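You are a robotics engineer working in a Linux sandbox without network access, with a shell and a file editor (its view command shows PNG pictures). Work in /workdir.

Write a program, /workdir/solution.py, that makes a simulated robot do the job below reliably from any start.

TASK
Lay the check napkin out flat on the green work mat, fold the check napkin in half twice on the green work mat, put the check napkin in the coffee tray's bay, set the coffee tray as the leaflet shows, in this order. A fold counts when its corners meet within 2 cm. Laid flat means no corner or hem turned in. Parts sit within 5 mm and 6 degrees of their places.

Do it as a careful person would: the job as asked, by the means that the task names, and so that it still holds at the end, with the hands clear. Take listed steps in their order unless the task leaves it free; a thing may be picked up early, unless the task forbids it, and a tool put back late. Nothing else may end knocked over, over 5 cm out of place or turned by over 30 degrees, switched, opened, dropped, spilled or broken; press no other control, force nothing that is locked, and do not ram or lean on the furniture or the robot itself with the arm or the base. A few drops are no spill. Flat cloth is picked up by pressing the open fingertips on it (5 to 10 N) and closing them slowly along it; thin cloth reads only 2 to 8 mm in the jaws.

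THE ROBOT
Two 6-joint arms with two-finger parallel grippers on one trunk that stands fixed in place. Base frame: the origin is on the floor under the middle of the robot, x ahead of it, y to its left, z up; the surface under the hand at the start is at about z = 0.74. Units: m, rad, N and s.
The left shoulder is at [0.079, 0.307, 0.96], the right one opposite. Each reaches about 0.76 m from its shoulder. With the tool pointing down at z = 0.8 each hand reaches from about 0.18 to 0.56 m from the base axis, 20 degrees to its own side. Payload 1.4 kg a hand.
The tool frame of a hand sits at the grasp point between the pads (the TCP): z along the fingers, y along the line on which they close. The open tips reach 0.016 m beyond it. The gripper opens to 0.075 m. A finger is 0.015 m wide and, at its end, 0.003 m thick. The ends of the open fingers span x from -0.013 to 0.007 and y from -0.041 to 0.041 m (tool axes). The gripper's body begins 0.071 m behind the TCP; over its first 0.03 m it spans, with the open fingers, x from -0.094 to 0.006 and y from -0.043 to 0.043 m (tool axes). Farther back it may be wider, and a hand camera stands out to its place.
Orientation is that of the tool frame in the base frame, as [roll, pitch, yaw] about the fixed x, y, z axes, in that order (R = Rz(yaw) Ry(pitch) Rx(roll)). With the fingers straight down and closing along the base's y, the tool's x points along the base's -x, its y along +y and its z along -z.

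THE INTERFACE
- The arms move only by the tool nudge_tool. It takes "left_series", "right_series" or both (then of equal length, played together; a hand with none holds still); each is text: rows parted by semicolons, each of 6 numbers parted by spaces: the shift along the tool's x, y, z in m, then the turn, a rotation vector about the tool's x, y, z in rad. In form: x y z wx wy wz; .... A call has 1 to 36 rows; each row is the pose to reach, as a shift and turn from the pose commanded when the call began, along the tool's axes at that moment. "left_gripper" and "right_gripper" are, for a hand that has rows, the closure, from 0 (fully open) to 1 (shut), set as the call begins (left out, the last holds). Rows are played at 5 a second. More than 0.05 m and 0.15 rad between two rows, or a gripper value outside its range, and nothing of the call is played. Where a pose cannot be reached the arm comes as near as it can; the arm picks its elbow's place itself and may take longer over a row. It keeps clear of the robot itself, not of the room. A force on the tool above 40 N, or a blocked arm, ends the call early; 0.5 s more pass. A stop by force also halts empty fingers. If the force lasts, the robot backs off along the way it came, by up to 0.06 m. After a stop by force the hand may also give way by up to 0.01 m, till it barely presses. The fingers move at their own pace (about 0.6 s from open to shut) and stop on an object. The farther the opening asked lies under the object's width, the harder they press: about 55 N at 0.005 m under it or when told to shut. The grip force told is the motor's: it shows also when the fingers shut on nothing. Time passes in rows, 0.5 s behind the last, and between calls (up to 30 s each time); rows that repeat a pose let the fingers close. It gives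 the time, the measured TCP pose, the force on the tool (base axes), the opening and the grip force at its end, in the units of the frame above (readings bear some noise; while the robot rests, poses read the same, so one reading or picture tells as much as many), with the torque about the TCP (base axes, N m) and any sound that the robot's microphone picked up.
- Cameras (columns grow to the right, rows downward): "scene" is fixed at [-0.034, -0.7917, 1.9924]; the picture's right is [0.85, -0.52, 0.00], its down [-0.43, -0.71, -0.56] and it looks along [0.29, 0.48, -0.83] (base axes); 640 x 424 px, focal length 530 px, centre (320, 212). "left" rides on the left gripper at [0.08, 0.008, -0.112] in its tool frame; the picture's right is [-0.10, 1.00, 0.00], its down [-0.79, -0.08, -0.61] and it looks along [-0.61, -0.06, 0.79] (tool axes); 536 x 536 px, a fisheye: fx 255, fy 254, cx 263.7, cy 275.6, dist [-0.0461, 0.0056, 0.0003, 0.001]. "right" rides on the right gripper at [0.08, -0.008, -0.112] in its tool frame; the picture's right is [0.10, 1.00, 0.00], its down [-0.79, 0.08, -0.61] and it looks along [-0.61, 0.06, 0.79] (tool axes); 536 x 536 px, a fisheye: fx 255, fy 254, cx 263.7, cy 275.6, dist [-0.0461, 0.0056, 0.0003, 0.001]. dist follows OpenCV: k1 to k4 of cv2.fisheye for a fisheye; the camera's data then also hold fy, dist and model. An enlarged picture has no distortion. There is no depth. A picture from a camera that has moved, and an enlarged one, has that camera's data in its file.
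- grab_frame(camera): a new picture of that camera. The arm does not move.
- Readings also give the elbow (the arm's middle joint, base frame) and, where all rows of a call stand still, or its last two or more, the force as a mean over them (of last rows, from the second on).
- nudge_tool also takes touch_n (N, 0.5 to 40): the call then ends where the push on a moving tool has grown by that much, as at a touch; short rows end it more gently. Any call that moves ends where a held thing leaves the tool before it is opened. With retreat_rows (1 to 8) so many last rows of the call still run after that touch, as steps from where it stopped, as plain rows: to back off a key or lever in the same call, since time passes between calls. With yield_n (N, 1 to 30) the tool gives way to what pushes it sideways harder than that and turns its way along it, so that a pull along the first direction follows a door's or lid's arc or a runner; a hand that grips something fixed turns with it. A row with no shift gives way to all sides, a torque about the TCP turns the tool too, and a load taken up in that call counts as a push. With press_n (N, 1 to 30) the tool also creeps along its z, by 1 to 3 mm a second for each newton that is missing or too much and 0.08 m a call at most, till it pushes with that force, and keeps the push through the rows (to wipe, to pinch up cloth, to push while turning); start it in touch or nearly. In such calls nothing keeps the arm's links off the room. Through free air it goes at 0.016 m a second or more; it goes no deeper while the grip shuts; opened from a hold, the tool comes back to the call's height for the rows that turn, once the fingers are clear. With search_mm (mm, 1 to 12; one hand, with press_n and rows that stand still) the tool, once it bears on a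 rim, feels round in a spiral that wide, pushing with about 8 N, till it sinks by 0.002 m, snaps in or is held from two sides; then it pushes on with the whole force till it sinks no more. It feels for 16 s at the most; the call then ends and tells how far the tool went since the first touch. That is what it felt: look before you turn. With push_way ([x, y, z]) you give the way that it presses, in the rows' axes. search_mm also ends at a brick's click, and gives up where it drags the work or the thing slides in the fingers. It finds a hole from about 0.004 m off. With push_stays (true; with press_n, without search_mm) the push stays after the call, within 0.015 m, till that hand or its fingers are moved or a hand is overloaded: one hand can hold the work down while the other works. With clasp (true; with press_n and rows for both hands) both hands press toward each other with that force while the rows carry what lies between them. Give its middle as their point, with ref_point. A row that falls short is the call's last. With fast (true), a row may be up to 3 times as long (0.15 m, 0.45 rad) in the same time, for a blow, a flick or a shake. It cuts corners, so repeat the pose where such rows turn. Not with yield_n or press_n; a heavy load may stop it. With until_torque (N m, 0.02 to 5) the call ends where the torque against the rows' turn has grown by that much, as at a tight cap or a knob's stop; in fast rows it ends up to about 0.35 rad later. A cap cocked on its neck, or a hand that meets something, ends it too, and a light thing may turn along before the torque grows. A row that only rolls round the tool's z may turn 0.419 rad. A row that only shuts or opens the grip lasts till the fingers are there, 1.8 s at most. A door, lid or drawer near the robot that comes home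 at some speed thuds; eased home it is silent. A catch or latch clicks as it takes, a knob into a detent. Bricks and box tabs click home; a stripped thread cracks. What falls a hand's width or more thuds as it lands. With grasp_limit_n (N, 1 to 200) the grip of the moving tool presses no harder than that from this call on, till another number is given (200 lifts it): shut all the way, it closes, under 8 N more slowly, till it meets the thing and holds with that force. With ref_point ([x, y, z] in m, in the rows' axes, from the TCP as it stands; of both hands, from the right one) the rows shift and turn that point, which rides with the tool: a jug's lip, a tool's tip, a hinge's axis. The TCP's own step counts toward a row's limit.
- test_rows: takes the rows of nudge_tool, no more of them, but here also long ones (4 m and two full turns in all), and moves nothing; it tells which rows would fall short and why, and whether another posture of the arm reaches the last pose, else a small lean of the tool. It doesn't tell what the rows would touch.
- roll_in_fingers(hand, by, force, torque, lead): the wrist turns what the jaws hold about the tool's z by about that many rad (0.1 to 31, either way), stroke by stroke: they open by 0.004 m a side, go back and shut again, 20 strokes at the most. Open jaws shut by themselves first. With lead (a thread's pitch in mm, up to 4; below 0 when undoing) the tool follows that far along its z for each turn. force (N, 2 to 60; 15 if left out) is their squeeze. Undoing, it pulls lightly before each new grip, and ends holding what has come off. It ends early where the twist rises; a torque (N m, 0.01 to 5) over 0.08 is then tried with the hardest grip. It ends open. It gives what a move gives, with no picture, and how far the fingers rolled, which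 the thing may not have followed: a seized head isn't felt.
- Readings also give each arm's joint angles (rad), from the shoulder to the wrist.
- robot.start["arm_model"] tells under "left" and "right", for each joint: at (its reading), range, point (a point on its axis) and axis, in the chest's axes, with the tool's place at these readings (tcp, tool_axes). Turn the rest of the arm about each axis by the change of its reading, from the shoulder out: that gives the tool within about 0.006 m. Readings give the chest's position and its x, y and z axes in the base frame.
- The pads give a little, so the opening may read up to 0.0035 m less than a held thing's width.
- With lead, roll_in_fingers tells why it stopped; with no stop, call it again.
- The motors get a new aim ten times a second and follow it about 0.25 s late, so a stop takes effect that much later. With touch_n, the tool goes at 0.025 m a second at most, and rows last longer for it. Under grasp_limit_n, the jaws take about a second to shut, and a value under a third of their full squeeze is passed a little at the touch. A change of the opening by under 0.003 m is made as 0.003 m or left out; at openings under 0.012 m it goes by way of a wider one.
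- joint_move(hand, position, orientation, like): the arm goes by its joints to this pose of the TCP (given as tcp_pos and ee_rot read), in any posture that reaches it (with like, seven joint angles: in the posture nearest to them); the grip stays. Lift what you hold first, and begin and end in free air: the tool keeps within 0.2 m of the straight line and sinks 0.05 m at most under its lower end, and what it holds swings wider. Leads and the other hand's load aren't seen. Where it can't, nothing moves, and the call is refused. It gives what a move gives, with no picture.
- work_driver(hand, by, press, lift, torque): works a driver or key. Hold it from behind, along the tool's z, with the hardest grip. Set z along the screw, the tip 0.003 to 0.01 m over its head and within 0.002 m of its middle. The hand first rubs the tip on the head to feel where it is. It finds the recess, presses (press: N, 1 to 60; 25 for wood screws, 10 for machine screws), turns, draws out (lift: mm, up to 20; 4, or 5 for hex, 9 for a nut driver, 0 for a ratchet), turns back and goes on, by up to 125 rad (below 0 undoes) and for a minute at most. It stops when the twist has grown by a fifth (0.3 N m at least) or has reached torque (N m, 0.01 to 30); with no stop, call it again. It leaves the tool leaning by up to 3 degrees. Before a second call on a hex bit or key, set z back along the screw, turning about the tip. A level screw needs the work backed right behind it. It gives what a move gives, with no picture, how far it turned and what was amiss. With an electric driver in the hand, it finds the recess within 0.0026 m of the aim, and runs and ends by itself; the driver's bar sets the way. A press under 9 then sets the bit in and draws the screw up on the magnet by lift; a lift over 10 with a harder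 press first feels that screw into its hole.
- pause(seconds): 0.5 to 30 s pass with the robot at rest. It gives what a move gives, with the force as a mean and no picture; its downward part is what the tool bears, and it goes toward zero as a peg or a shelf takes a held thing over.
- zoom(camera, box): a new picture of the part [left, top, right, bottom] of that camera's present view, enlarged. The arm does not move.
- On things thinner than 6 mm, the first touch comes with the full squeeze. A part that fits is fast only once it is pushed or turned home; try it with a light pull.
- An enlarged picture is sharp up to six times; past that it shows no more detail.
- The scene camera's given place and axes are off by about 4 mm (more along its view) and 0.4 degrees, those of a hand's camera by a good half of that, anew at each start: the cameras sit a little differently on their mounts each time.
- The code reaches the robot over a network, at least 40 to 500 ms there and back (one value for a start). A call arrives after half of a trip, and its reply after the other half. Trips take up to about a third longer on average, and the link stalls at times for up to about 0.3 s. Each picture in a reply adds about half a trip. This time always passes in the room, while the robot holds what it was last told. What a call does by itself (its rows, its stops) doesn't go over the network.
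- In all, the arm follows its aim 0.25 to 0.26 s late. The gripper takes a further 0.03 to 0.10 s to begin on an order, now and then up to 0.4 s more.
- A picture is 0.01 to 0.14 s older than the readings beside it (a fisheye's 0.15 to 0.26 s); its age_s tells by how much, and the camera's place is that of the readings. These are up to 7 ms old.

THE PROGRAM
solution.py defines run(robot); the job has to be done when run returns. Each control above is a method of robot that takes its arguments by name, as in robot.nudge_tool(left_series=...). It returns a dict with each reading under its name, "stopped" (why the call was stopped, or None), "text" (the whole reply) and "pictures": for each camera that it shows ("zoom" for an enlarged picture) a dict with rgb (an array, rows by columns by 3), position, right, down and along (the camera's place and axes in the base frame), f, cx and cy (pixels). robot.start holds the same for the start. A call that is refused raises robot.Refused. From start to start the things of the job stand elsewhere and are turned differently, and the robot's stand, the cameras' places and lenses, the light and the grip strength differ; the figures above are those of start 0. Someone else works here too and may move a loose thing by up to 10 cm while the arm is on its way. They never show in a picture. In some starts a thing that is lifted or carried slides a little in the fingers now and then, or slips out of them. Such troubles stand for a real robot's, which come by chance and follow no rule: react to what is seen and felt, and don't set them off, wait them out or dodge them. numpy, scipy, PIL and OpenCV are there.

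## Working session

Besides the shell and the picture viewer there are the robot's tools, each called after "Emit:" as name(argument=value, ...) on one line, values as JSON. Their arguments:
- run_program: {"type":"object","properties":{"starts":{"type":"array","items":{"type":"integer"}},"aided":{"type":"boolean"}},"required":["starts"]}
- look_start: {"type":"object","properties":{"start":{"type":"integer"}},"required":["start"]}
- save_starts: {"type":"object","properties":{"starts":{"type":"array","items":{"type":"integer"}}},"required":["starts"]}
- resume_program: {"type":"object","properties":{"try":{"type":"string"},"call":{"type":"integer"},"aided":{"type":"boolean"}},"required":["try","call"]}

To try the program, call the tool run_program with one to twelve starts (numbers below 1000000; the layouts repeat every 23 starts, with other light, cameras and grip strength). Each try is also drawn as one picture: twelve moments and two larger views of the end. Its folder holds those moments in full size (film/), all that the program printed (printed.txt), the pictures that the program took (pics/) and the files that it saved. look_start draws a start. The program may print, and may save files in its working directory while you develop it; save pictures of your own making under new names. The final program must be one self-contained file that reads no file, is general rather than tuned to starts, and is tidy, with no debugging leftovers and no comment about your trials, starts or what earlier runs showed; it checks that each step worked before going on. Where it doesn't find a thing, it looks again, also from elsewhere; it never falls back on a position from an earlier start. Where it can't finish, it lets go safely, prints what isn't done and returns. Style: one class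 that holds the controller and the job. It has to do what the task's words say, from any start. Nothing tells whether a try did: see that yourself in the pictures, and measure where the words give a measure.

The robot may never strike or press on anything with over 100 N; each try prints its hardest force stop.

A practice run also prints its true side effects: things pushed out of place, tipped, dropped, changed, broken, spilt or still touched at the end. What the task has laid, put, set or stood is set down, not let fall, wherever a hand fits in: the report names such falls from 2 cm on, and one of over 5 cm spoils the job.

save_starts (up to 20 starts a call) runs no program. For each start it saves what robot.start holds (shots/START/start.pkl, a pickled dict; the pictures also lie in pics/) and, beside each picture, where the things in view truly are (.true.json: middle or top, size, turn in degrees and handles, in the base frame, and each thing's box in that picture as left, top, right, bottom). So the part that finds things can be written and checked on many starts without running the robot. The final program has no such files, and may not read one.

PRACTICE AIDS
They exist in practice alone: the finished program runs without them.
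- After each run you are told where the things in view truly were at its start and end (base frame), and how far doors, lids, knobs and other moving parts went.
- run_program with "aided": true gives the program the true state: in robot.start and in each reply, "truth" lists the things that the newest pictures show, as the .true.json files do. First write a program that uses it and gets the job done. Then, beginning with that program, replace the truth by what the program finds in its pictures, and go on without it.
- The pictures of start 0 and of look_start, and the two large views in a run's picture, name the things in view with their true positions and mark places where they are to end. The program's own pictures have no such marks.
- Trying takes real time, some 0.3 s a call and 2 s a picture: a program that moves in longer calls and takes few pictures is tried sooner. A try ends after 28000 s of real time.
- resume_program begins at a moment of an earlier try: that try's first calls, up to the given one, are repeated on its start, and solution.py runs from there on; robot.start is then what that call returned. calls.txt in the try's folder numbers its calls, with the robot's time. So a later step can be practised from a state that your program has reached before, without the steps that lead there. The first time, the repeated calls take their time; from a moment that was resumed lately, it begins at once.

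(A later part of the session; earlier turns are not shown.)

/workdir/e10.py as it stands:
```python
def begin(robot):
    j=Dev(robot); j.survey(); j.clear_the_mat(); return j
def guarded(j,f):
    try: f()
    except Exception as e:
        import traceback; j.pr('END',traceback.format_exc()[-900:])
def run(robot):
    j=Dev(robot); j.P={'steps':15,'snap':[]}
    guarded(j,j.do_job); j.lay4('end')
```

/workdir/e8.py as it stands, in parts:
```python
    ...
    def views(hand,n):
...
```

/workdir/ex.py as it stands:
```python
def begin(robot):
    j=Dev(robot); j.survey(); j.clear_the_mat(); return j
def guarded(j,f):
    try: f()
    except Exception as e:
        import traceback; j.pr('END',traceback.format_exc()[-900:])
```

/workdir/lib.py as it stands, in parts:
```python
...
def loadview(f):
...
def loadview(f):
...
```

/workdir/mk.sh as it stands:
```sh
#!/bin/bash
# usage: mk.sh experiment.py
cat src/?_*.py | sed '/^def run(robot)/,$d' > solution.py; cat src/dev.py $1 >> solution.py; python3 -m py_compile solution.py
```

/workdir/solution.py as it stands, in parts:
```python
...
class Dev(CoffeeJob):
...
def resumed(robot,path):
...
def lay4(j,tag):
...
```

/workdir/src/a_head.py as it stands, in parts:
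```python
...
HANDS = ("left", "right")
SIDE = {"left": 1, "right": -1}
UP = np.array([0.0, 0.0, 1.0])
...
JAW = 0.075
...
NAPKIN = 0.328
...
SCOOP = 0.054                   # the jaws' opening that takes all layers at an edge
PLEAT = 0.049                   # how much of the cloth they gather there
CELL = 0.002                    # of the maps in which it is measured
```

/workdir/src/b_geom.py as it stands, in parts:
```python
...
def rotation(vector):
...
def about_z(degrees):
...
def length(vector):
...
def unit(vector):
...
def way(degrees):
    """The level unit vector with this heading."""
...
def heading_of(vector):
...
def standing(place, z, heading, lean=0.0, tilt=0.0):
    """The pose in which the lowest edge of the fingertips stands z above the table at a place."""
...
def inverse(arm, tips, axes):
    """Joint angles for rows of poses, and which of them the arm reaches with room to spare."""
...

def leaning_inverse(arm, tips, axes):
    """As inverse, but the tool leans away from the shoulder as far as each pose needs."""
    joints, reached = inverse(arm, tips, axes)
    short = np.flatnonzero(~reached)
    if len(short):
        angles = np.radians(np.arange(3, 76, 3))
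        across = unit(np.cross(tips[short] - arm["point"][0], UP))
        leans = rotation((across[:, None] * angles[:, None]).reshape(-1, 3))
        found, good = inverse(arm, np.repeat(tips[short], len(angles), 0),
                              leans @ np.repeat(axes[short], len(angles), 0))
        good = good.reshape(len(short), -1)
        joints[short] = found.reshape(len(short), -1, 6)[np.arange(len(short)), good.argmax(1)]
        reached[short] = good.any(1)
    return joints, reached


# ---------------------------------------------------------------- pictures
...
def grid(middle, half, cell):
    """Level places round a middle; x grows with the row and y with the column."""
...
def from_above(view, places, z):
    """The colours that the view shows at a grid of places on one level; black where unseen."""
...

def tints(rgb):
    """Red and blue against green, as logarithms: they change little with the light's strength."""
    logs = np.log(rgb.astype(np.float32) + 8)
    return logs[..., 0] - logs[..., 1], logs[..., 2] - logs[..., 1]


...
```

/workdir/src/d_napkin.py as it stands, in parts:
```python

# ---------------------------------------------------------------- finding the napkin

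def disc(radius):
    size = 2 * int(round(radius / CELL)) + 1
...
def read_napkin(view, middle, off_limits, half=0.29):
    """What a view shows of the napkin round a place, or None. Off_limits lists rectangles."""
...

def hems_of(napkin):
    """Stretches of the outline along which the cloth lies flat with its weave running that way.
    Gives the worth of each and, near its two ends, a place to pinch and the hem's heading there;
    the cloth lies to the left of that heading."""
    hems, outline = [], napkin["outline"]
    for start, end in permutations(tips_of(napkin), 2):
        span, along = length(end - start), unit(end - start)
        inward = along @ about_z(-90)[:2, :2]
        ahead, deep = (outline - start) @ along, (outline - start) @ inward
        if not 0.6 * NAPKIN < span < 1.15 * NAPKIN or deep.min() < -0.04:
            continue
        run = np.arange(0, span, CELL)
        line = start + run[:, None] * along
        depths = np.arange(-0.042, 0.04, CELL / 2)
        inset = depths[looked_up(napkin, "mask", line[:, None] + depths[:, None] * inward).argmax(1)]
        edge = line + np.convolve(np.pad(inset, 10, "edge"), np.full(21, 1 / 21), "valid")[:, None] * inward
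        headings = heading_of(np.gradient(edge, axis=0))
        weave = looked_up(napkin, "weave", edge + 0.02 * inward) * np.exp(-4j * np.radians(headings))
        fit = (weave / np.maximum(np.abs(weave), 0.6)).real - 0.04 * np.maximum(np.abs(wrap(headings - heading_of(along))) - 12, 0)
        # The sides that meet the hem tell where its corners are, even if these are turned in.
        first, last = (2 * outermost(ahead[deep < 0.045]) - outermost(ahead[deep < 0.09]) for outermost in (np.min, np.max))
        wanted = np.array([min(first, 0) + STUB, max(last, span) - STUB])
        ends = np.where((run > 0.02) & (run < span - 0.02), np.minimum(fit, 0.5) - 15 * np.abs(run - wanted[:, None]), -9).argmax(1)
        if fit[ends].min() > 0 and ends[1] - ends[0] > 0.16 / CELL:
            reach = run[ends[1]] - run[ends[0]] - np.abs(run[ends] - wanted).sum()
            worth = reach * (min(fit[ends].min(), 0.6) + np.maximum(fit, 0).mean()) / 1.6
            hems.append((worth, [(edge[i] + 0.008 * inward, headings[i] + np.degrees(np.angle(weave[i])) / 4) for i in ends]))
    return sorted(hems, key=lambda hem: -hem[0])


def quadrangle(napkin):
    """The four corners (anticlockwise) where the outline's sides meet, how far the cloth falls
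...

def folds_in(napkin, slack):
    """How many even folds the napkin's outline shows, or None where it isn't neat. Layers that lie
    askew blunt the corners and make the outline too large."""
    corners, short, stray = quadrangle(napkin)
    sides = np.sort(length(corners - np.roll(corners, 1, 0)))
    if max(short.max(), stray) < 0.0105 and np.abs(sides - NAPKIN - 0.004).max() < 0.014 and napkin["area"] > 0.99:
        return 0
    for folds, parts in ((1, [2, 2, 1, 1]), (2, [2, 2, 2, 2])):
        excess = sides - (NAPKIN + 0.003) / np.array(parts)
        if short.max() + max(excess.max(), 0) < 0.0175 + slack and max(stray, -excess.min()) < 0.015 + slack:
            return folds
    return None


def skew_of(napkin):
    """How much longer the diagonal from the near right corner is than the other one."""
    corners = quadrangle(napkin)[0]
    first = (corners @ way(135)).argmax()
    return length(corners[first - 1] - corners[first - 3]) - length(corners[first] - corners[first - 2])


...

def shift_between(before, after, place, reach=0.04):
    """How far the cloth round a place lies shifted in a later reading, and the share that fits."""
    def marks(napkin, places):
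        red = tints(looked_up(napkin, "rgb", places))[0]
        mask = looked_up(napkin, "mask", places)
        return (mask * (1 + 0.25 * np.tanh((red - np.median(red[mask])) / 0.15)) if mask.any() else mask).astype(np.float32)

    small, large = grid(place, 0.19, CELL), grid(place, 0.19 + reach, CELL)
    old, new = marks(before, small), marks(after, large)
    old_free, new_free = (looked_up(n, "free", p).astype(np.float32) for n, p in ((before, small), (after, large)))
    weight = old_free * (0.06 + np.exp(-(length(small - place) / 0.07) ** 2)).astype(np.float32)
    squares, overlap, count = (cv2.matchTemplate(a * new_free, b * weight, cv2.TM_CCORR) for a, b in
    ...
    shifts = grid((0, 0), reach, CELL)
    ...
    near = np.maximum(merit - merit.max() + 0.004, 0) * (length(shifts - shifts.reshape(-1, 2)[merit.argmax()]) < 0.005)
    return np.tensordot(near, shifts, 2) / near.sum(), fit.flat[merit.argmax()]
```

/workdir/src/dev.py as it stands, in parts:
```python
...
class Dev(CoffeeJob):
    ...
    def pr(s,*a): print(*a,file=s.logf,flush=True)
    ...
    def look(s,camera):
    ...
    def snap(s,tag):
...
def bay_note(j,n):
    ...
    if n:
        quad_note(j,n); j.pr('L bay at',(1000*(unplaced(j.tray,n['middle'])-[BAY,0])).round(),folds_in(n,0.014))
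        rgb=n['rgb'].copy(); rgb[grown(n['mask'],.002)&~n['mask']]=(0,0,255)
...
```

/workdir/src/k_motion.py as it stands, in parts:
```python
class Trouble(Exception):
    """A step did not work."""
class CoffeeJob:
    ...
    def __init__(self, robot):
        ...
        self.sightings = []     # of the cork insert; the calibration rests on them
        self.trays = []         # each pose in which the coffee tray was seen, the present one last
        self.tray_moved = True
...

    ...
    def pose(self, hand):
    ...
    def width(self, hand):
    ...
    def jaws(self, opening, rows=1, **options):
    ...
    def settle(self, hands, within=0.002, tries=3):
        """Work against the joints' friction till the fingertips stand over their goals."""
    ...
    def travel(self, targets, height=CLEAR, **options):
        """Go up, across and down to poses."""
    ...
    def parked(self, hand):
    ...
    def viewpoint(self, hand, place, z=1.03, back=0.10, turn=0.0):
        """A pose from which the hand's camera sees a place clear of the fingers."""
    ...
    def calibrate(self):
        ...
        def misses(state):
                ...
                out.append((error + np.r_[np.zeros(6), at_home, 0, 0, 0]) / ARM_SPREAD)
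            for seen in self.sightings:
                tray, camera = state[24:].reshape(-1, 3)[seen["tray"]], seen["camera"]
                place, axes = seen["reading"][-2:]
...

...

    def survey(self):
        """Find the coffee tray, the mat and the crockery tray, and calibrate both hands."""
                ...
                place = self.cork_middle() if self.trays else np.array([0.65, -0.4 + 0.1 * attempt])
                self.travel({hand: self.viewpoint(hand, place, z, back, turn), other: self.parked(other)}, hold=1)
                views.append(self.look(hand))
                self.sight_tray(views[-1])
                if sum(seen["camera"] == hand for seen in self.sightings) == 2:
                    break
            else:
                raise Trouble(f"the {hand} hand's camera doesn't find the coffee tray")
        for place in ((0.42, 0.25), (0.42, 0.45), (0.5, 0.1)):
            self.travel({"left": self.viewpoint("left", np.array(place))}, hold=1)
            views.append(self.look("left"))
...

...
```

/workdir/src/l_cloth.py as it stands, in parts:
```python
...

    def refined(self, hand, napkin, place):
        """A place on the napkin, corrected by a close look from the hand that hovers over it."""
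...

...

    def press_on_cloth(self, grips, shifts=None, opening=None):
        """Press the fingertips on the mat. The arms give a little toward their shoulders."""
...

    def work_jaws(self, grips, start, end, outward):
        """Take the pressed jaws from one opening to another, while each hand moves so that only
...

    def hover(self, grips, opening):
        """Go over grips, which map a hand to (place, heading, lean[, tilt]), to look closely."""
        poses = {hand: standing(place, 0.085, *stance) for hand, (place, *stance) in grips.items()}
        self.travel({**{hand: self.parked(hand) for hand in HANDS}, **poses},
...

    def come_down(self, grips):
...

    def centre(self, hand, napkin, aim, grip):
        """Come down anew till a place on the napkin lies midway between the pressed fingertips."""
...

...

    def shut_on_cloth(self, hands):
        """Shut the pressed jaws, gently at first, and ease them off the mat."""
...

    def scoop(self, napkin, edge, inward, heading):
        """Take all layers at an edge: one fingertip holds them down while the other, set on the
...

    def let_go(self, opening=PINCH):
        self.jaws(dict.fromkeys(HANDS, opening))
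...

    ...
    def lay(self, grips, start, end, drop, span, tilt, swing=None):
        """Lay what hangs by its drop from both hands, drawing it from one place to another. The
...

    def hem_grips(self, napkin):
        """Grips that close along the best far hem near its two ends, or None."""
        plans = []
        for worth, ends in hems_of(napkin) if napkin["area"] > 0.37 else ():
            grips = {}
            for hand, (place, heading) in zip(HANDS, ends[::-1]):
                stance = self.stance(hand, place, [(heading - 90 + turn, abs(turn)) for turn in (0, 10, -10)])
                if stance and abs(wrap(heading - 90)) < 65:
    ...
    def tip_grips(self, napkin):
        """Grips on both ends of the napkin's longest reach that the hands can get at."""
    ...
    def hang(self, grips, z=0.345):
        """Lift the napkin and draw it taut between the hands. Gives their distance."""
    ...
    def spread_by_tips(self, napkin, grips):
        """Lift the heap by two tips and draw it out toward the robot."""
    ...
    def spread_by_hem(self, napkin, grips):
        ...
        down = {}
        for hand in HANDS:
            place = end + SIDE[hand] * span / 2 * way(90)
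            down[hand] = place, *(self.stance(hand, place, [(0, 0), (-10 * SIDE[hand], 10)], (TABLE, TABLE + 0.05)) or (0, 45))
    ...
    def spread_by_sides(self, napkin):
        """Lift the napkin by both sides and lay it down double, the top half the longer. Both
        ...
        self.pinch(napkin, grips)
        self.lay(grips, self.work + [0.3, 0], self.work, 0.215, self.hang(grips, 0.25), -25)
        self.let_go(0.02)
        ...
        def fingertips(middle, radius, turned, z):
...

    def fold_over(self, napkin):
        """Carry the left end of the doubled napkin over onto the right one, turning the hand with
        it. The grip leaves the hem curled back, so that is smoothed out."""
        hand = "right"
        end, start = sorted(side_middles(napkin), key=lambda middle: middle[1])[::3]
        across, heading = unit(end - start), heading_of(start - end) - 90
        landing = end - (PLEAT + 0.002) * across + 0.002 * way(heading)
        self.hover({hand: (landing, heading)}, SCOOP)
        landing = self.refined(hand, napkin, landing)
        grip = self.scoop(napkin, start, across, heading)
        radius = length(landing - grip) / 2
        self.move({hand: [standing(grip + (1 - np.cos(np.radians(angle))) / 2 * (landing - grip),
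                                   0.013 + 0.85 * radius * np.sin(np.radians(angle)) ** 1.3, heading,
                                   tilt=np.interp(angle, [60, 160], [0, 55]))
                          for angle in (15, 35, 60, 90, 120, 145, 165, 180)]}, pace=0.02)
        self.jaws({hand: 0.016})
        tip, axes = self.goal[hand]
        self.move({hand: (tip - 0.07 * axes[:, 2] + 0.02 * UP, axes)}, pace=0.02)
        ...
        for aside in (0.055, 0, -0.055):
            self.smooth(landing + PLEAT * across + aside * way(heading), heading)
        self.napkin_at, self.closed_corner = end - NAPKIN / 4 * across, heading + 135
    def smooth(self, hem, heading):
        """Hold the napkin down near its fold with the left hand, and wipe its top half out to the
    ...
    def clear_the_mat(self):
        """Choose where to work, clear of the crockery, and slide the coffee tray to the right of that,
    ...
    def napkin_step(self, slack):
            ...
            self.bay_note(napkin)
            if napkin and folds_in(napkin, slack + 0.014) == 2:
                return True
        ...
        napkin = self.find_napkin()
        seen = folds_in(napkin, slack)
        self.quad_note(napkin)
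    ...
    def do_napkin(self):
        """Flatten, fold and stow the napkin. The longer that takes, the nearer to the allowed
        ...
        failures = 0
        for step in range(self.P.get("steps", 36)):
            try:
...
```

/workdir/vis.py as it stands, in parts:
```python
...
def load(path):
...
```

```bash
cd /workdir && cp -r src src_bak11 && cat > ed1.py <<'E'
import re
def sub(f,a,b):
    s=open('src/'+f).read(); assert s.count(a)==1,(f,a,s.count(a)); open('src/'+f,'w').write(s.replace(a,b))
def between(f,a,z,b):
    s=open('src/'+f).read(); i=s.index(a); k=s.index(z,i+1); open('src/'+f,'w').write(s[:i]+b+s[k:])
E
cat > ed2.py <<'E'
from ed1 import *
between('b_geom.py','def leaning_inverse','\n\n# ------','''def leaning_inverse(arm, tips, axes):
    """As inverse, but the tool leans away from the shoulder, and turns a little, as each pose needs."""
    joints, reached = inverse(arm, tips, axes)
    angles = np.radians(np.arange(3, 76, 3))
    for turn in (0, 10, -10, 20, -20):
        short = np.flatnonzero(~reached)
        if len(short):
            across = unit(np.cross(tips[short] - arm["point"][0], UP))
            leans = rotation((across[:, None] * angles[:, None]).reshape(-1, 3)) @ about_z(turn)
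            found, good = inverse(arm, np.repeat(tips[short], len(angles), 0),
                                  leans @ np.repeat(axes[short], len(angles), 0))
            good = good.reshape(len(short), -1)
            joints[short] = found.reshape(len(short), -1, 6)[np.arange(len(short)), good.argmax(1)]
            reached[short] = good.any(1)
    return joints, reached
''')
sub('b_geom.py','''def tints(rgb):''','''def finger_offset(wide, narrow):
    """How far to the side of their places a hand's camera shows its fingertips, or None. The two
    views differ only in the opening of the jaws."""
    places = grid((0, 0), (0.003, 0.028), 0.0002)
    before, after = (from_above({**view, "position": view["mount"][0], "axes": view["mount"][1]}, places, 0.0)
                     for view in (wide, narrow))
    change = length(cv2.GaussianBlur(after - before, (0, 0), 1.5))
    aside = places[0, :, 1]
    finger = change > max(18, 4 * np.median(change[:, np.abs(aside) < 0.01]))
    left, right = (np.median(np.where(finger & (side * aside > 0.01), side * aside, 1).min(1)) for side in (1, -1))
    return (left - right) / 2 if abs(left + right - narrow["opening"]) < 0.0025 else None


def tints(rgb):''')
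sub('k_motion.py','''        self.trays = []  ''','''        self.finger_offsets = {}
        self.trays = []  ''')
sub('k_motion.py','''            for seen in self.sightings:
                tray, camera''','''            out += [[(errors[hand][10] + offset) / 0.0004] for hand, offset in self.finger_offsets.items()]
            for seen in self.sightings:
                tray, camera''')
sub('k_motion.py','''    def survey(self):''','''    def find_fingers(self, hand, wide):
        """Narrow the jaws in front of a view just taken, to see how the camera sits on the hand."""
        self.jaws({hand: 0.036}, rows=2)
        offset = finger_offset(wide, self.look(hand))
        self.pr("FINGER", hand, offset)
        if offset is not None:
            self.finger_offsets[hand] = offset

    def survey(self):''')
sub('k_motion.py','''                self.travel({hand: self.viewpoint(hand, place, z, back, turn), other: self.parked(other)}, hold=1)
                views.append(self.look(hand))
''','''                self.travel({hand: self.viewpoint(hand, place, z, back, turn), other: self.parked(other)},
                            opening=dict.fromkeys(HANDS, JAW), hold=1)
                views.append(self.look(hand))
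                if hand not in self.finger_offsets:
                    self.find_fingers(hand, views[-1])
''')
sub('k_motion.py','''self.viewpoint("left", np.array(place))}, hold=1)''','''self.viewpoint("left", np.array(place))}, opening={"left": JAW}, hold=1)''')

# napkin reading
sub('d_napkin.py','def hems_of(napkin):','def hems_of(napkin, inset=0.008):')
sub('d_napkin.py','''        inset = depths[looked_up''','''        begins = depths[looked_up''')
sub('d_napkin.py','np.pad(inset, 10','np.pad(begins, 10')
sub('d_napkin.py','(edge[i] + 0.008 * inward,','(edge[i] + inset * inward,')
between('d_napkin.py','def folds_in','def skew_of','''def folds_in(napkin, slack, closed_corner):
    """How many even folds the napkin's outline shows, or None where it isn't neat. Layers that lie
    askew blunt the corners and make the outline too large."""
    corners, short, stray = quadrangle(napkin)
    sides = length(corners - np.roll(corners, 1, 0))
    if max(short.max(), stray) < 0.0105 and np.abs(sides - NAPKIN - 0.004).max() < 0.014 and napkin["area"] > 0.99:
        return 0
    excess = np.sort(sides) - (NAPKIN + 0.003) / np.array([2, 2, 1, 1])
    if max(short.max(), excess.max()) < 0.0135 + slack and max(stray, -excess.min()) < 0.015 + slack:
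        return 1
    excess = sides - (NAPKIN + 0.003) / 2
    meeting = (corners @ way(closed_corner)).argmin()
    apart = short[meeting] + max(excess[meeting], excess[meeting - 3], 0)
    if max(apart, short.max(), stray, *np.abs(excess)) < 0.0175 + slack:
        return 2
    return None


''')
sub('d_napkin.py','''def shift_between(before, after, place, reach=0.04):
    """How far the cloth round a place lies shifted in a later reading, and the share that fits."""''','''def shift_between(before, after, place, guess, reach):
    """How far the cloth round a place lies shifted in a later reading, within a reach of a guess,
    and the share that fits."""''')
sub('d_napkin.py','grid(place, 0.19 + reach, CELL)','grid(place + guess, 0.19 + reach, CELL)')
sub('d_napkin.py','''    small, large = grid(place, 0.19, CELL)''','''    guess = np.rint(guess / CELL) * CELL
    small, large = grid(place, 0.19, CELL)''')
sub('d_napkin.py','return np.tensordot(near, shifts, 2) / near.sum(),','return guess + np.tensordot(near, shifts, 2) / near.sum(),')

between('l_cloth.py','    def refined','    def press_on_cloth','''    def refined(self, hand, napkin, place, about=None):
        """A place on the napkin, corrected by a close look from the hand over it. Where it is known
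        about where it lies, the pattern can't mislead by a whole check."""
        closer = self.read_napkin(self.look(hand), place, 0.25)
        if not closer:
            raise Trouble("the napkin has moved")
        guess, reach = (np.zeros(2), 0.04) if about is None else (about - place, 0.014)
        shift, fit = shift_between(napkin, closer, place - 0.012 * self.goal[hand][1][:2, 0], guess, reach)
        self.pr("SHIFT", hand, shift, fit)
        if fit < 0.7 or length(shift - guess) > 0.035:
            raise Trouble("the napkin has moved")
        return place + shift

    def holds_cloth(self, hand):
        return 0.0003 < self.width(hand) < 0.02

''')
sub('l_cloth.py','def hover(self, grips, opening):','def hover(self, grips, opening, z=0.085):')
sub('l_cloth.py','poses = {hand: standing(place, 0.085, *stance)','poses = {hand: standing(place, z, *stance)')
between('l_cloth.py','    def centre','    def shut_on_cloth','''    def centre(self, hand, napkin, aim, grip, within):
        """Come down anew till a place on the napkin lies midway between the pressed fingertips.
        Gives the grip, and where that place is seen."""
        place, *stance = grip
        seen = place
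        for left in (2, 1, 0):
            tip, axes = self.pose(hand)
            seen = self.refined(hand, napkin, aim, seen)
            miss = (seen - tip[:2]) @ axes[:2, 1]
            self.pr("MISS", hand, (1000 * miss * axes[:2, 1]).round(1), self.reply[hand + "_moment"], self.width(hand))
            if abs(miss) < within or not left:
                return (place, *stance), seen
            place = place + 0.8 * miss * axes[:2, 1]
            self.come_down({hand: (place, *stance)})

    def pinch(self, napkin, aims, exact=False):
        """Pinch up the napkin at the grips over which the hands hover."""
        grips = {hand: (self.refined(hand, napkin, place), *stance) for hand, (place, *stance) in aims.items()}
        self.come_down(grips)
        for hand in grips if exact else ():
            self.centre(hand, napkin, aims[hand][0], grips[hand], 0.002)
        self.snap("press")
        self.shut_on_cloth(grips)

''')
between('l_cloth.py','    def scoop','    def let_go','''    def scoop(self, hand, napkin, edge, heading):
        """Take all layers at the left edge: one fingertip holds them down while the other, set on
        the mat beside them, pushes them up against it. Gives the place on the napkin that is held,
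        as it was read, and how far the napkin was dragged along."""
        inward, stance = way(heading - 90), (heading, 0, -2.5)
        aim, mark = edge + (PLEAT - SCOOP / 2) * inward, edge + 0.11 * inward
        self.hover({hand: (aim, *stance)}, SCOOP)
        grip = self.refined(hand, napkin, aim), *stance
        self.come_down({hand: grip})
        grip, seen = self.centre(hand, napkin, aim, grip, 0.003)
        before = self.refined(hand, napkin, mark, mark + seen - aim)
        self.work_jaws({hand: grip}, SCOOP, 0, {hand: -inward})
        dragged = self.refined(hand, napkin, mark, before - 0.004 * inward) - before
        held = self.pose(hand)[0][:2] - (seen - aim) - dragged
        self.shut_on_cloth([hand])
        return held, dragged

''')
between('l_cloth.py','    def fold_over','        radius = length(landing','''    def fold_over(self, napkin):
        """Carry the left end of the doubled napkin over onto the right one, turning the hand with
        it. The grip leaves the hem curled back, so that is smoothed out."""
        hand, corners = "right", quadrangle(napkin)[0]
        far_left, near_left, near_right, far_right = np.roll(corners, -(corners @ way(45)).argmax(), 0)
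        across, heading = unit(far_right - far_left), heading_of(far_right - far_left) + 90
        end = (near_right + far_right) / 2
        self.hover({hand: (end - PLEAT * across, heading)}, SCOOP, 0.035)
        shift = self.refined(hand, napkin, end - 0.02 * across) - (end - 0.02 * across)
        held, dragged = self.scoop(hand, napkin, (far_left + near_left) / 2, heading)
        # The grip lands on its mirror image, short by what the fold's bend gives back.
        mirrored = far_right + held - far_left - (2 * (held - far_left) @ across + 0.005) * across
        grip, landing = self.goal[hand][0][:2], mirrored + shift + dragged + 0.004 * way(heading)
        self.pr("FOLD2 held", (1000 * (held - far_left)).round(1), "dragged", (1000 * dragged).round(1), "shift", (1000 * shift).round(1), "landing", landing)
''')
sub('l_cloth.py','''        self.jaws({hand: 0.016})
''','''        self.settle([hand], within=0.002, tries=2)
        self.jaws({hand: 0.016})
''')
sub('l_cloth.py','self.smooth(landing + PLEAT * across + aside * way(heading), heading)','self.smooth(end + shift + dragged + aside * way(heading), heading)')
sub('l_cloth.py','''    def hem_grips(self, napkin):
        """Grips that close along the best far hem near its two ends, or None."""
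        plans = []
        for worth, ends in hems_of(napkin) if napkin["area"] > 0.37 else ():''','''    def hem_grips(self, napkin):
        """Grips that close along the best far hem near its two ends, or None. Where a second hem
        may lie right under it, they keep away from the edge, so that they take only the top one."""
        narrow = min(cv2.minAreaRect(napkin["outline"].astype(np.float32))[1]) < 0.182
        doubled = narrow or (self.in_vain and napkin["area"] < 0.6)
        plans = []
        for worth, ends in hems_of(napkin, 0.026 if doubled else 0.008) if napkin["area"] > 0.37 else ():''')
sub('l_cloth.py','''        for hand in HANDS:
            places = napkin["middle"] + 0.025 * way(line + 90) + SIDE''','''        near, far = np.percentile((napkin["outline"] - napkin["middle"]) @ way(line - 90), [15, 85])
        crease = napkin["middle"] + (far - NAPKIN / 2 - 0.024) * way(line - 90)
        drop = np.clip(1.5 * NAPKIN + 0.024 - (far - near), 0.215, 0.25)
        for hand in HANDS:
            places = crease + SIDE''')
sub('l_cloth.py','self.lay(grips, self.work + [0.3, 0], self.work, 0.215, self.hang(grips, 0.25), -25)','self.lay(grips, self.work + [drop + 0.085, 0], self.work, drop, self.hang(grips, drop + 0.035), -25)')
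sub('l_cloth.py','folds_in(napkin, slack + 0.014) == 2','folds_in(napkin, slack + 0.014, self.closed_corner) == 2')
sub('l_cloth.py','seen = folds_in(napkin, slack)','seen = folds_in(napkin, slack, self.closed_corner)')
sub('l_cloth.py','"steps", 36','"steps", 40')
sub('dev.py','folds_in(n,0.014)','folds_in(n,0.014,j.closed_corner)')
E
python3 ed2.py && grep -n "closed_corner\|side_middles" src/*.py | cut -c1-170
```

```text
src/d_napkin.py:213:def folds_in(napkin, slack, closed_corner):
src/d_napkin.py:224:    meeting = (corners @ way(closed_corner)).argmin()
src/d_napkin.py:238:def side_middles(napkin):
src/dev.py:127:        quad_note(j,n); j.pr('L bay at',(1000*(unplaced(j.tray,n['middle'])-[BAY,0])).round(),folds_in(n,0.014,j.closed_corner))
src/k_motion.py:31:        self.closed_corner = 0  # the heading of the corner in which its folds meet
src/l_cloth.py:357:        middles = side_middles(napkin)
src/l_cloth.py:402:        self.napkin_at, self.closed_corner = end - NAPKIN / 4 * across, heading + 135
src/l_cloth.py:424:        first = (corners @ way(self.closed_corner)).argmax()
src/l_cloth.py:445:            self.closed_corner = heading_of(self.goal[hand][1][:, 0])
src/l_cloth.py:519:            if napkin and folds_in(napkin, slack + 0.014, self.closed_corner) == 2:
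src/l_cloth.py:526:        seen = folds_in(napkin, slack, self.closed_corner)
```

```bash
cd /workdir && cat > ed3.py <<'E'
from ed1 import *
sub('l_cloth.py','doubled = narrow or (self.in_vain and napkin["area"] < 0.6)','doubled = self.last_step != "sides" and (narrow or (self.in_vain and napkin["area"] < 0.6))')
E
python3 ed3.py; cat > e_cloth.py <<'E'
def run(robot):
    j=Dev(robot); j.P={'steps':8,'snap':[]}
    guarded(j,lambda:(j.survey(),j.clear_the_mat(),j.do_napkin())); j.lay4('end')
E
cat ex.py e_cloth.py > e10.py; ./mk.sh e10.py; cat > t85.py <<'E'
# offline check of fold_over / sides on saved views
import sys,pickle
exec(open('solution.py').read())
from lib import loadview
class R:
    Refused=KeyError
    start=pickle.load(open('shots/7/start.pkl','rb'))
def mk(run,k):
    j=resumed(R(),f'runs/{run}/state_v{k}.pkl'); j.pr=print; j.finger_offsets={}
    def play(series,opening=None,**o):
        for h,q in series.items(): j.arms[h].update(sent=q[-1])
    j.play=play; j.pose=lambda h:j.goal[h]; j.holds_cloth=lambda h:True; j.settle=lambda *a,**k:0; j.lay4=lambda t:0; j.nap=lambda t:0
    v=loadview(f'runs/{run}/view{k:03d}.pkl'); j.look=lambda h:v
    return j,j.read_napkin(v,j.napkin_at)
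j,n=mk('110_start51',20); print(quadrangle(n)[0]); j.fold_over(n)
j,n=mk('110_start53',25); print(folds_in(n,0,j.closed_corner)); j.span=lambda:.17; j.spread_by_tips(n,j.tip_grips(n))
j,n=mk('110_start53',35); j.span=lambda:.29; j.spread_by_sides(n)
j,n=mk('110_start52',22); print(folds_in(n,0,j.closed_corner)); print(j.hem_grips(n))
E
ls runs/110_start52/ | grep state | head -5; python3 t85.py
```

```text
state_v12.pkl
state_v15.pkl
state_v22.pkl
state_v25.pkl
state_v28.pkl
[[ 0.2886 -0.2274]
 [ 0.4493 -0.2274]
 [ 0.4621  0.1086]
 [ 0.2996  0.1086]]
SHIFT right [0.0009 0.    ] 0.9875914
SHIFT right [0.0005 0.    ] 0.98788255
SHIFT right [0.0005 0.    ] 0.9878876
MISS right [-0.1 -1.6] [-0.01, -0.02, 0.0] 0.075
SHIFT right [ 0. -0.] 0.9896102
SHIFT right [0.     0.0001] 0.9896053
W [0.075]
FOLD2 held [-81.8 -47.5] dragged [0.  0.1] shift [0.9 0. ] landing [ 0.3764 -0.1689]
2
SHIFT left [0. 0.] 0.990099
SHIFT right [0. 0.] 0.990099
W [0.075, 0.075]
SPAN 0.18000000000000002 0.17
SHIFT left [0.0008 0.    ] 0.98793954
SHIFT right [-0.0008 -0.0006] 0.986902
W [0.075, 0.075]
SPAN 0.296 0.29
1
  hem 124 2 [(array([0.433, 0.011]), 3, 5), (array([ 0.428, -0.254]), -2, 0)]
  hem 101 2 [(array([ 0.434, -0.018]), 2, 10), (array([ 0.428, -0.252]), -2, 0)]
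{'left': (array([0.4334, 0.0106]), np.float64(3.002321885542017), 5), 'right': (array([ 0.4277, -0.2536]), np.float64(-2.136772814102983), 0)}
```

Emit:
run_program(starts=[55,56,57,58,59], aided=true)

```text
start 55: the program ran to its end; ended at 309 s after 198 calls; force stops 0; side effects: none; picture: runs/111_start55/film.png
truly, at the start (base frame, m): check napkin middle [0.48, 0.036, 0.765], its own corners [[0.516, 0.164, 0.743], [0.489, 0.046, 0.74], [0.371, -0.043, 0.748], [0.525, 0.027, 0.747]], 21% lying open; coffee tray's bay top [0.446, -0.169, 0.746], turned -106.0 degrees; coffee tray middle [0.537, -0.196, 0.75], turned -106.0 degrees; blue coffee beaker middle [0.365, 0.445, 0.771], turned -99.0 degrees; blue coffee beaker middle [0.435, 0.348, 0.771], turned -99.0 degrees; cream pourer middle [0.519, 0.334, 0.778], turned -99.0 degrees; small tumbler middle [0.533, 0.418, 0.782], turned -99.0 degrees; small tumbler middle [0.603, 0.32, 0.782], turned -99.0 degrees; yellow sugar pot middle [0.449, 0.432, 0.77], turned -99.0 degrees; sugar pot lid middle [0.351, 0.362, 0.759], turned -99.0 degrees; crockery tray middle [0.484, 0.383, 0.746], turned -99.0 degrees
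truly, at the end (base frame, m): check napkin middle [0.47, -0.005, 0.741], its own corners [[0.305, -0.163, 0.741], [0.303, 0.161, 0.741], [0.636, 0.158, 0.741], [0.636, -0.175, 0.741]], 97% lying open; green work mat top [0.52, 0.05, 0.74], turned 0.0 degrees; coffee tray middle [0.481, -0.566, 0.75], turned -138.0 degrees; blue coffee beaker middle [0.365, 0.445, 0.771], turned -99.0 degrees; blue coffee beaker middle [0.435, 0.348, 0.771], turned -99.0 degrees; cream pourer middle [0.519, 0.334, 0.778], turned -99.0 degrees; small tumbler middle [0.533, 0.418, 0.782], turned -99.0 degrees; small tumbler middle [0.603, 0.32, 0.782], turned -99.0 degrees; yellow sugar pot middle [0.449, 0.432, 0.77], turned -99.0 degrees; sugar pot lid middle [0.351, 0.362, 0.759], turned -99.0 degrees; crockery tray middle [0.484, 0.383, 0.746], turned -99.0 degrees; pasta tree leaflet middle [0.961, -0.24, 0.873], turned 90.0 degrees; coffee tray leaflet middle [0.85, 0.224, 0.873], turned -92.0 degrees

start 56: the program ran to its end; ended at 277 s after 179 calls; force stops 0; side effects: none; picture: runs/111_start56/film.png
truly, at the start (base frame, m): check napkin middle [0.531, 0.085, 0.763], its own corners [[0.57, 0.213, 0.743], [0.539, 0.096, 0.74], [0.422, -0.01, 0.741], [0.577, 0.076, 0.751]], 20% lying open; coffee tray's bay top [0.458, -0.276, 0.746], turned -84.0 degrees; coffee tray middle [0.552, -0.266, 0.75], turned -84.0 degrees; blue coffee beaker middle [0.413, 0.469, 0.771], turned -95.0 degrees; blue coffee beaker middle [0.49, 0.377, 0.771], turned -95.0 degrees; cream pourer middle [0.575, 0.37, 0.778], turned -95.0 degrees; small tumbler middle [0.582, 0.455, 0.782], turned -95.0 degrees; small tumbler middle [0.659, 0.363, 0.782], turned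 -95.0 degrees; yellow sugar pot middle [0.497, 0.462, 0.77], turned -95.0 degrees; sugar pot lid middle [0.405, 0.385, 0.759], turned -95.0 degrees; crockery tray middle [0.536, 0.416, 0.746], turned -95.0 degrees
truly, at the end (base frame, m): check napkin middle [0.437, -0.55, 0.749], its own corners [[0.458, -0.443, 0.757], [0.471, -0.441, 0.748], [0.469, -0.439, 0.747], [0.465, -0.443, 0.747]], 26% lying open; green work mat top [0.57, 0.1, 0.74], turned 0.0 degrees; coffee tray's bay top [0.417, -0.537, 0.746], turned -138.0 degrees; coffee tray middle [0.48, -0.608, 0.75], turned -138.0 degrees; blue coffee beaker middle [0.413, 0.469, 0.771], turned -95.0 degrees; blue coffee beaker middle [0.49, 0.377, 0.771], turned -95.0 degrees; cream pourer middle [0.575, 0.37, 0.778], turned -95.0 degrees; small tumbler middle [0.582, 0.455, 0.782], turned -95.0 degrees; small tumbler middle [0.659, 0.363, 0.782], turned -95.0 degrees; yellow sugar pot middle [0.497, 0.462, 0.77], turned -95.0 degrees; sugar pot lid middle [0.405, 0.385, 0.759], turned -95.0 degrees; crockery tray middle [0.536, 0.416, 0.746], turned -95.0 degrees

start 57: the program ran to its end; ended at 395 s after 272 calls; force stops 0; side effects: none; picture: runs/111_start57/film.png
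truly, at the start (base frame, m): check napkin middle [0.481, 0.135, 0.763], its own corners [[0.52, 0.263, 0.743], [0.489, 0.146, 0.74], [0.372, 0.04, 0.741], [0.527, 0.126, 0.751]], 20% lying open; coffee tray's bay top [0.445, -0.223, 0.746], turned -86.0 degrees; coffee tray middle [0.539, -0.217, 0.75], turned -86.0 degrees; blue coffee beaker middle [0.324, 0.537, 0.771], turned -85.0 degrees; blue coffee beaker middle [0.417, 0.46, 0.771], turned -85.0 degrees; cream pourer middle [0.501, 0.468, 0.778], turned -85.0 degrees; small tumbler middle [0.494, 0.552, 0.782], turned -85.0 degrees; small tumbler middle [0.586, 0.475, 0.782], turned -85.0 degrees; yellow sugar pot middle [0.409, 0.544, 0.77], turned -85.0 degrees; sugar pot lid middle [0.332, 0.452, 0.759], turned -85.0 degrees; crockery tray middle [0.455, 0.506, 0.746], turned -85.0 degrees
truly, at the end (base frame, m): check napkin middle [0.454, -0.007, 0.743], its own corners [[0.297, -0.149, 0.741], [0.6, -0.166, 0.754], [0.617, 0.154, 0.742], [0.298, 0.144, 0.755]], 92% lying open; green work mat top [0.52, 0.15, 0.74], turned 0.0 degrees; coffee tray's bay top [0.413, -0.499, 0.746], turned -137.0 degrees; coffee tray middle [0.478, -0.568, 0.75], turned -137.0 degrees; blue coffee beaker middle [0.324, 0.537, 0.771], turned -85.0 degrees; blue coffee beaker middle [0.417, 0.46, 0.771], turned -85.0 degrees; cream pourer middle [0.501, 0.468, 0.778], turned -85.0 degrees; small tumbler middle [0.494, 0.552, 0.782], turned -85.0 degrees; small tumbler middle [0.586, 0.475, 0.782], turned -85.0 degrees; yellow sugar pot middle [0.409, 0.544, 0.77], turned -85.0 degrees; sugar pot lid middle [0.332, 0.452, 0.759], turned -85.0 degrees; coffee tray leaflet middle [0.817, 0.346, 0.873], turned -90.0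 degrees; pasta tree leaflet middle [0.961, -0.14, 0.873], turned 90.0 degrees; crockery tray middle [0.455, 0.506, 0.746], turned -85.0 degrees

start 58: the program ran to its end; ended at 293 s after 169 calls; force stops 0; side effects: none; picture: runs/111_start58/film.png
truly, at the start (base frame, m): check napkin middle [0.377, 0.035, 0.762], its own corners [[0.417, 0.16, 0.743], [0.388, 0.046, 0.74], [0.271, -0.059, 0.743], [0.425, 0.03, 0.768]], 21% lying open; coffee tray's bay top [0.32, -0.197, 0.746], turned -89.0 degrees; coffee tray middle [0.415, -0.196, 0.75], turned -89.0 degrees; blue coffee beaker middle [0.261, 0.419, 0.771], turned -89.0 degrees; blue coffee beaker middle [0.347, 0.335, 0.771], turned -89.0 degrees; cream pourer middle [0.432, 0.337, 0.778], turned -89.0 degrees; small tumbler middle [0.431, 0.422, 0.782], turned -89.0 degrees; small tumbler middle [0.517, 0.338, 0.782], turned -89.0 degrees; yellow sugar pot middle [0.346, 0.42, 0.77], turned -89.0 degrees; sugar pot lid middle [0.262, 0.334, 0.759], turned -89.0 degrees; crockery tray middle [0.389, 0.379, 0.746], turned -89.0 degrees
truly, at the end (base frame, m): check napkin middle [0.374, -0.505, 0.749], its own corners [[0.392, -0.396, 0.749], [0.397, -0.394, 0.748], [0.401, -0.395, 0.748], [0.395, -0.398, 0.747]], 25% lying open; green work mat top [0.42, 0.05, 0.74], turned 0.0 degrees; coffee tray's bay top [0.355, -0.493, 0.746], turned -139.0 degrees; coffee tray middle [0.418, -0.564, 0.75], turned -139.0 degrees; blue coffee beaker middle [0.261, 0.419, 0.771], turned -89.0 degrees; blue coffee beaker middle [0.347, 0.335, 0.771], turned -89.0 degrees; cream pourer middle [0.432, 0.337, 0.778], turned -89.0 degrees; small tumbler middle [0.431, 0.422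, 0.782], turned -89.0 degrees; small tumbler middle [0.517, 0.338, 0.782], turned -89.0 degrees; yellow sugar pot middle [0.346, 0.42, 0.77], turned -89.0 degrees; sugar pot lid middle [0.262, 0.334, 0.759], turned -89.0 degrees; crockery tray middle [0.389, 0.379, 0.746], turned -89.0 degrees

start 59: the program ran to its end; ended at 312 s after 194 calls; force stops 0; side effects: none; picture: runs/111_start59/film.png
truly, at the start (base frame, m): check napkin middle [0.481, 0.085, 0.763], its own corners [[0.52, 0.213, 0.743], [0.489, 0.096, 0.74], [0.372, -0.01, 0.741], [0.527, 0.076, 0.751]], 20% lying open; coffee tray's bay top [0.503, -0.204, 0.746], turned -75.0 degrees; coffee tray middle [0.595, -0.18, 0.75], turned -75.0 degrees; blue coffee beaker middle [0.335, 0.416, 0.771], turned -77.0 degrees; blue coffee beaker middle [0.437, 0.352, 0.771], turned -77.0 degrees; cream pourer middle [0.52, 0.37, 0.778], turned -77.0 degrees; small tumbler middle [0.501, 0.453, 0.782], turned -77.0 degrees; small tumbler middle [0.603, 0.389, 0.782], turned -77.0 degrees; yellow sugar pot middle [0.418, 0.435, 0.77], turned -77.0 degrees; sugar pot lid middle [0.354, 0.333, 0.759], turned -77.0 degrees; crockery tray middle [0.469, 0.402, 0.746], turned -77.0 degrees
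truly, at the end (base frame, m): check napkin middle [0.458, 0.001, 0.742], its own corners [[0.291, -0.157, 0.741], [0.314, 0.17, 0.741], [0.614, 0.163, 0.741], [0.616, -0.167, 0.744]], 93% lying open; green work mat top [0.52, 0.1, 0.74], turned 0.0 degrees; coffee tray's bay top [0.422, -0.488, 0.746], turned -138.0 degrees; coffee tray middle [0.485, -0.559, 0.75], turned -138.0 degrees; blue coffee beaker middle [0.335, 0.416, 0.771], turned -77.0 degrees; blue coffee beaker middle [0.437, 0.352, 0.771], turned -77.0 degrees; cream pourer middle [0.52, 0.37, 0.778], turned -77.0 degrees; small tumbler middle [0.501, 0.453, 0.782], turned -77.0 degrees; small tumbler middle [0.603, 0.389, 0.782], turned -77.0 degrees; yellow sugar pot middle [0.418, 0.435, 0.77], turned -77.0 degrees; sugar pot lid middle [0.354, 0.333, 0.759], turned -77.0 degrees; crockery tray middle [0.469, 0.402, 0.746], turned -77.0 degrees
```

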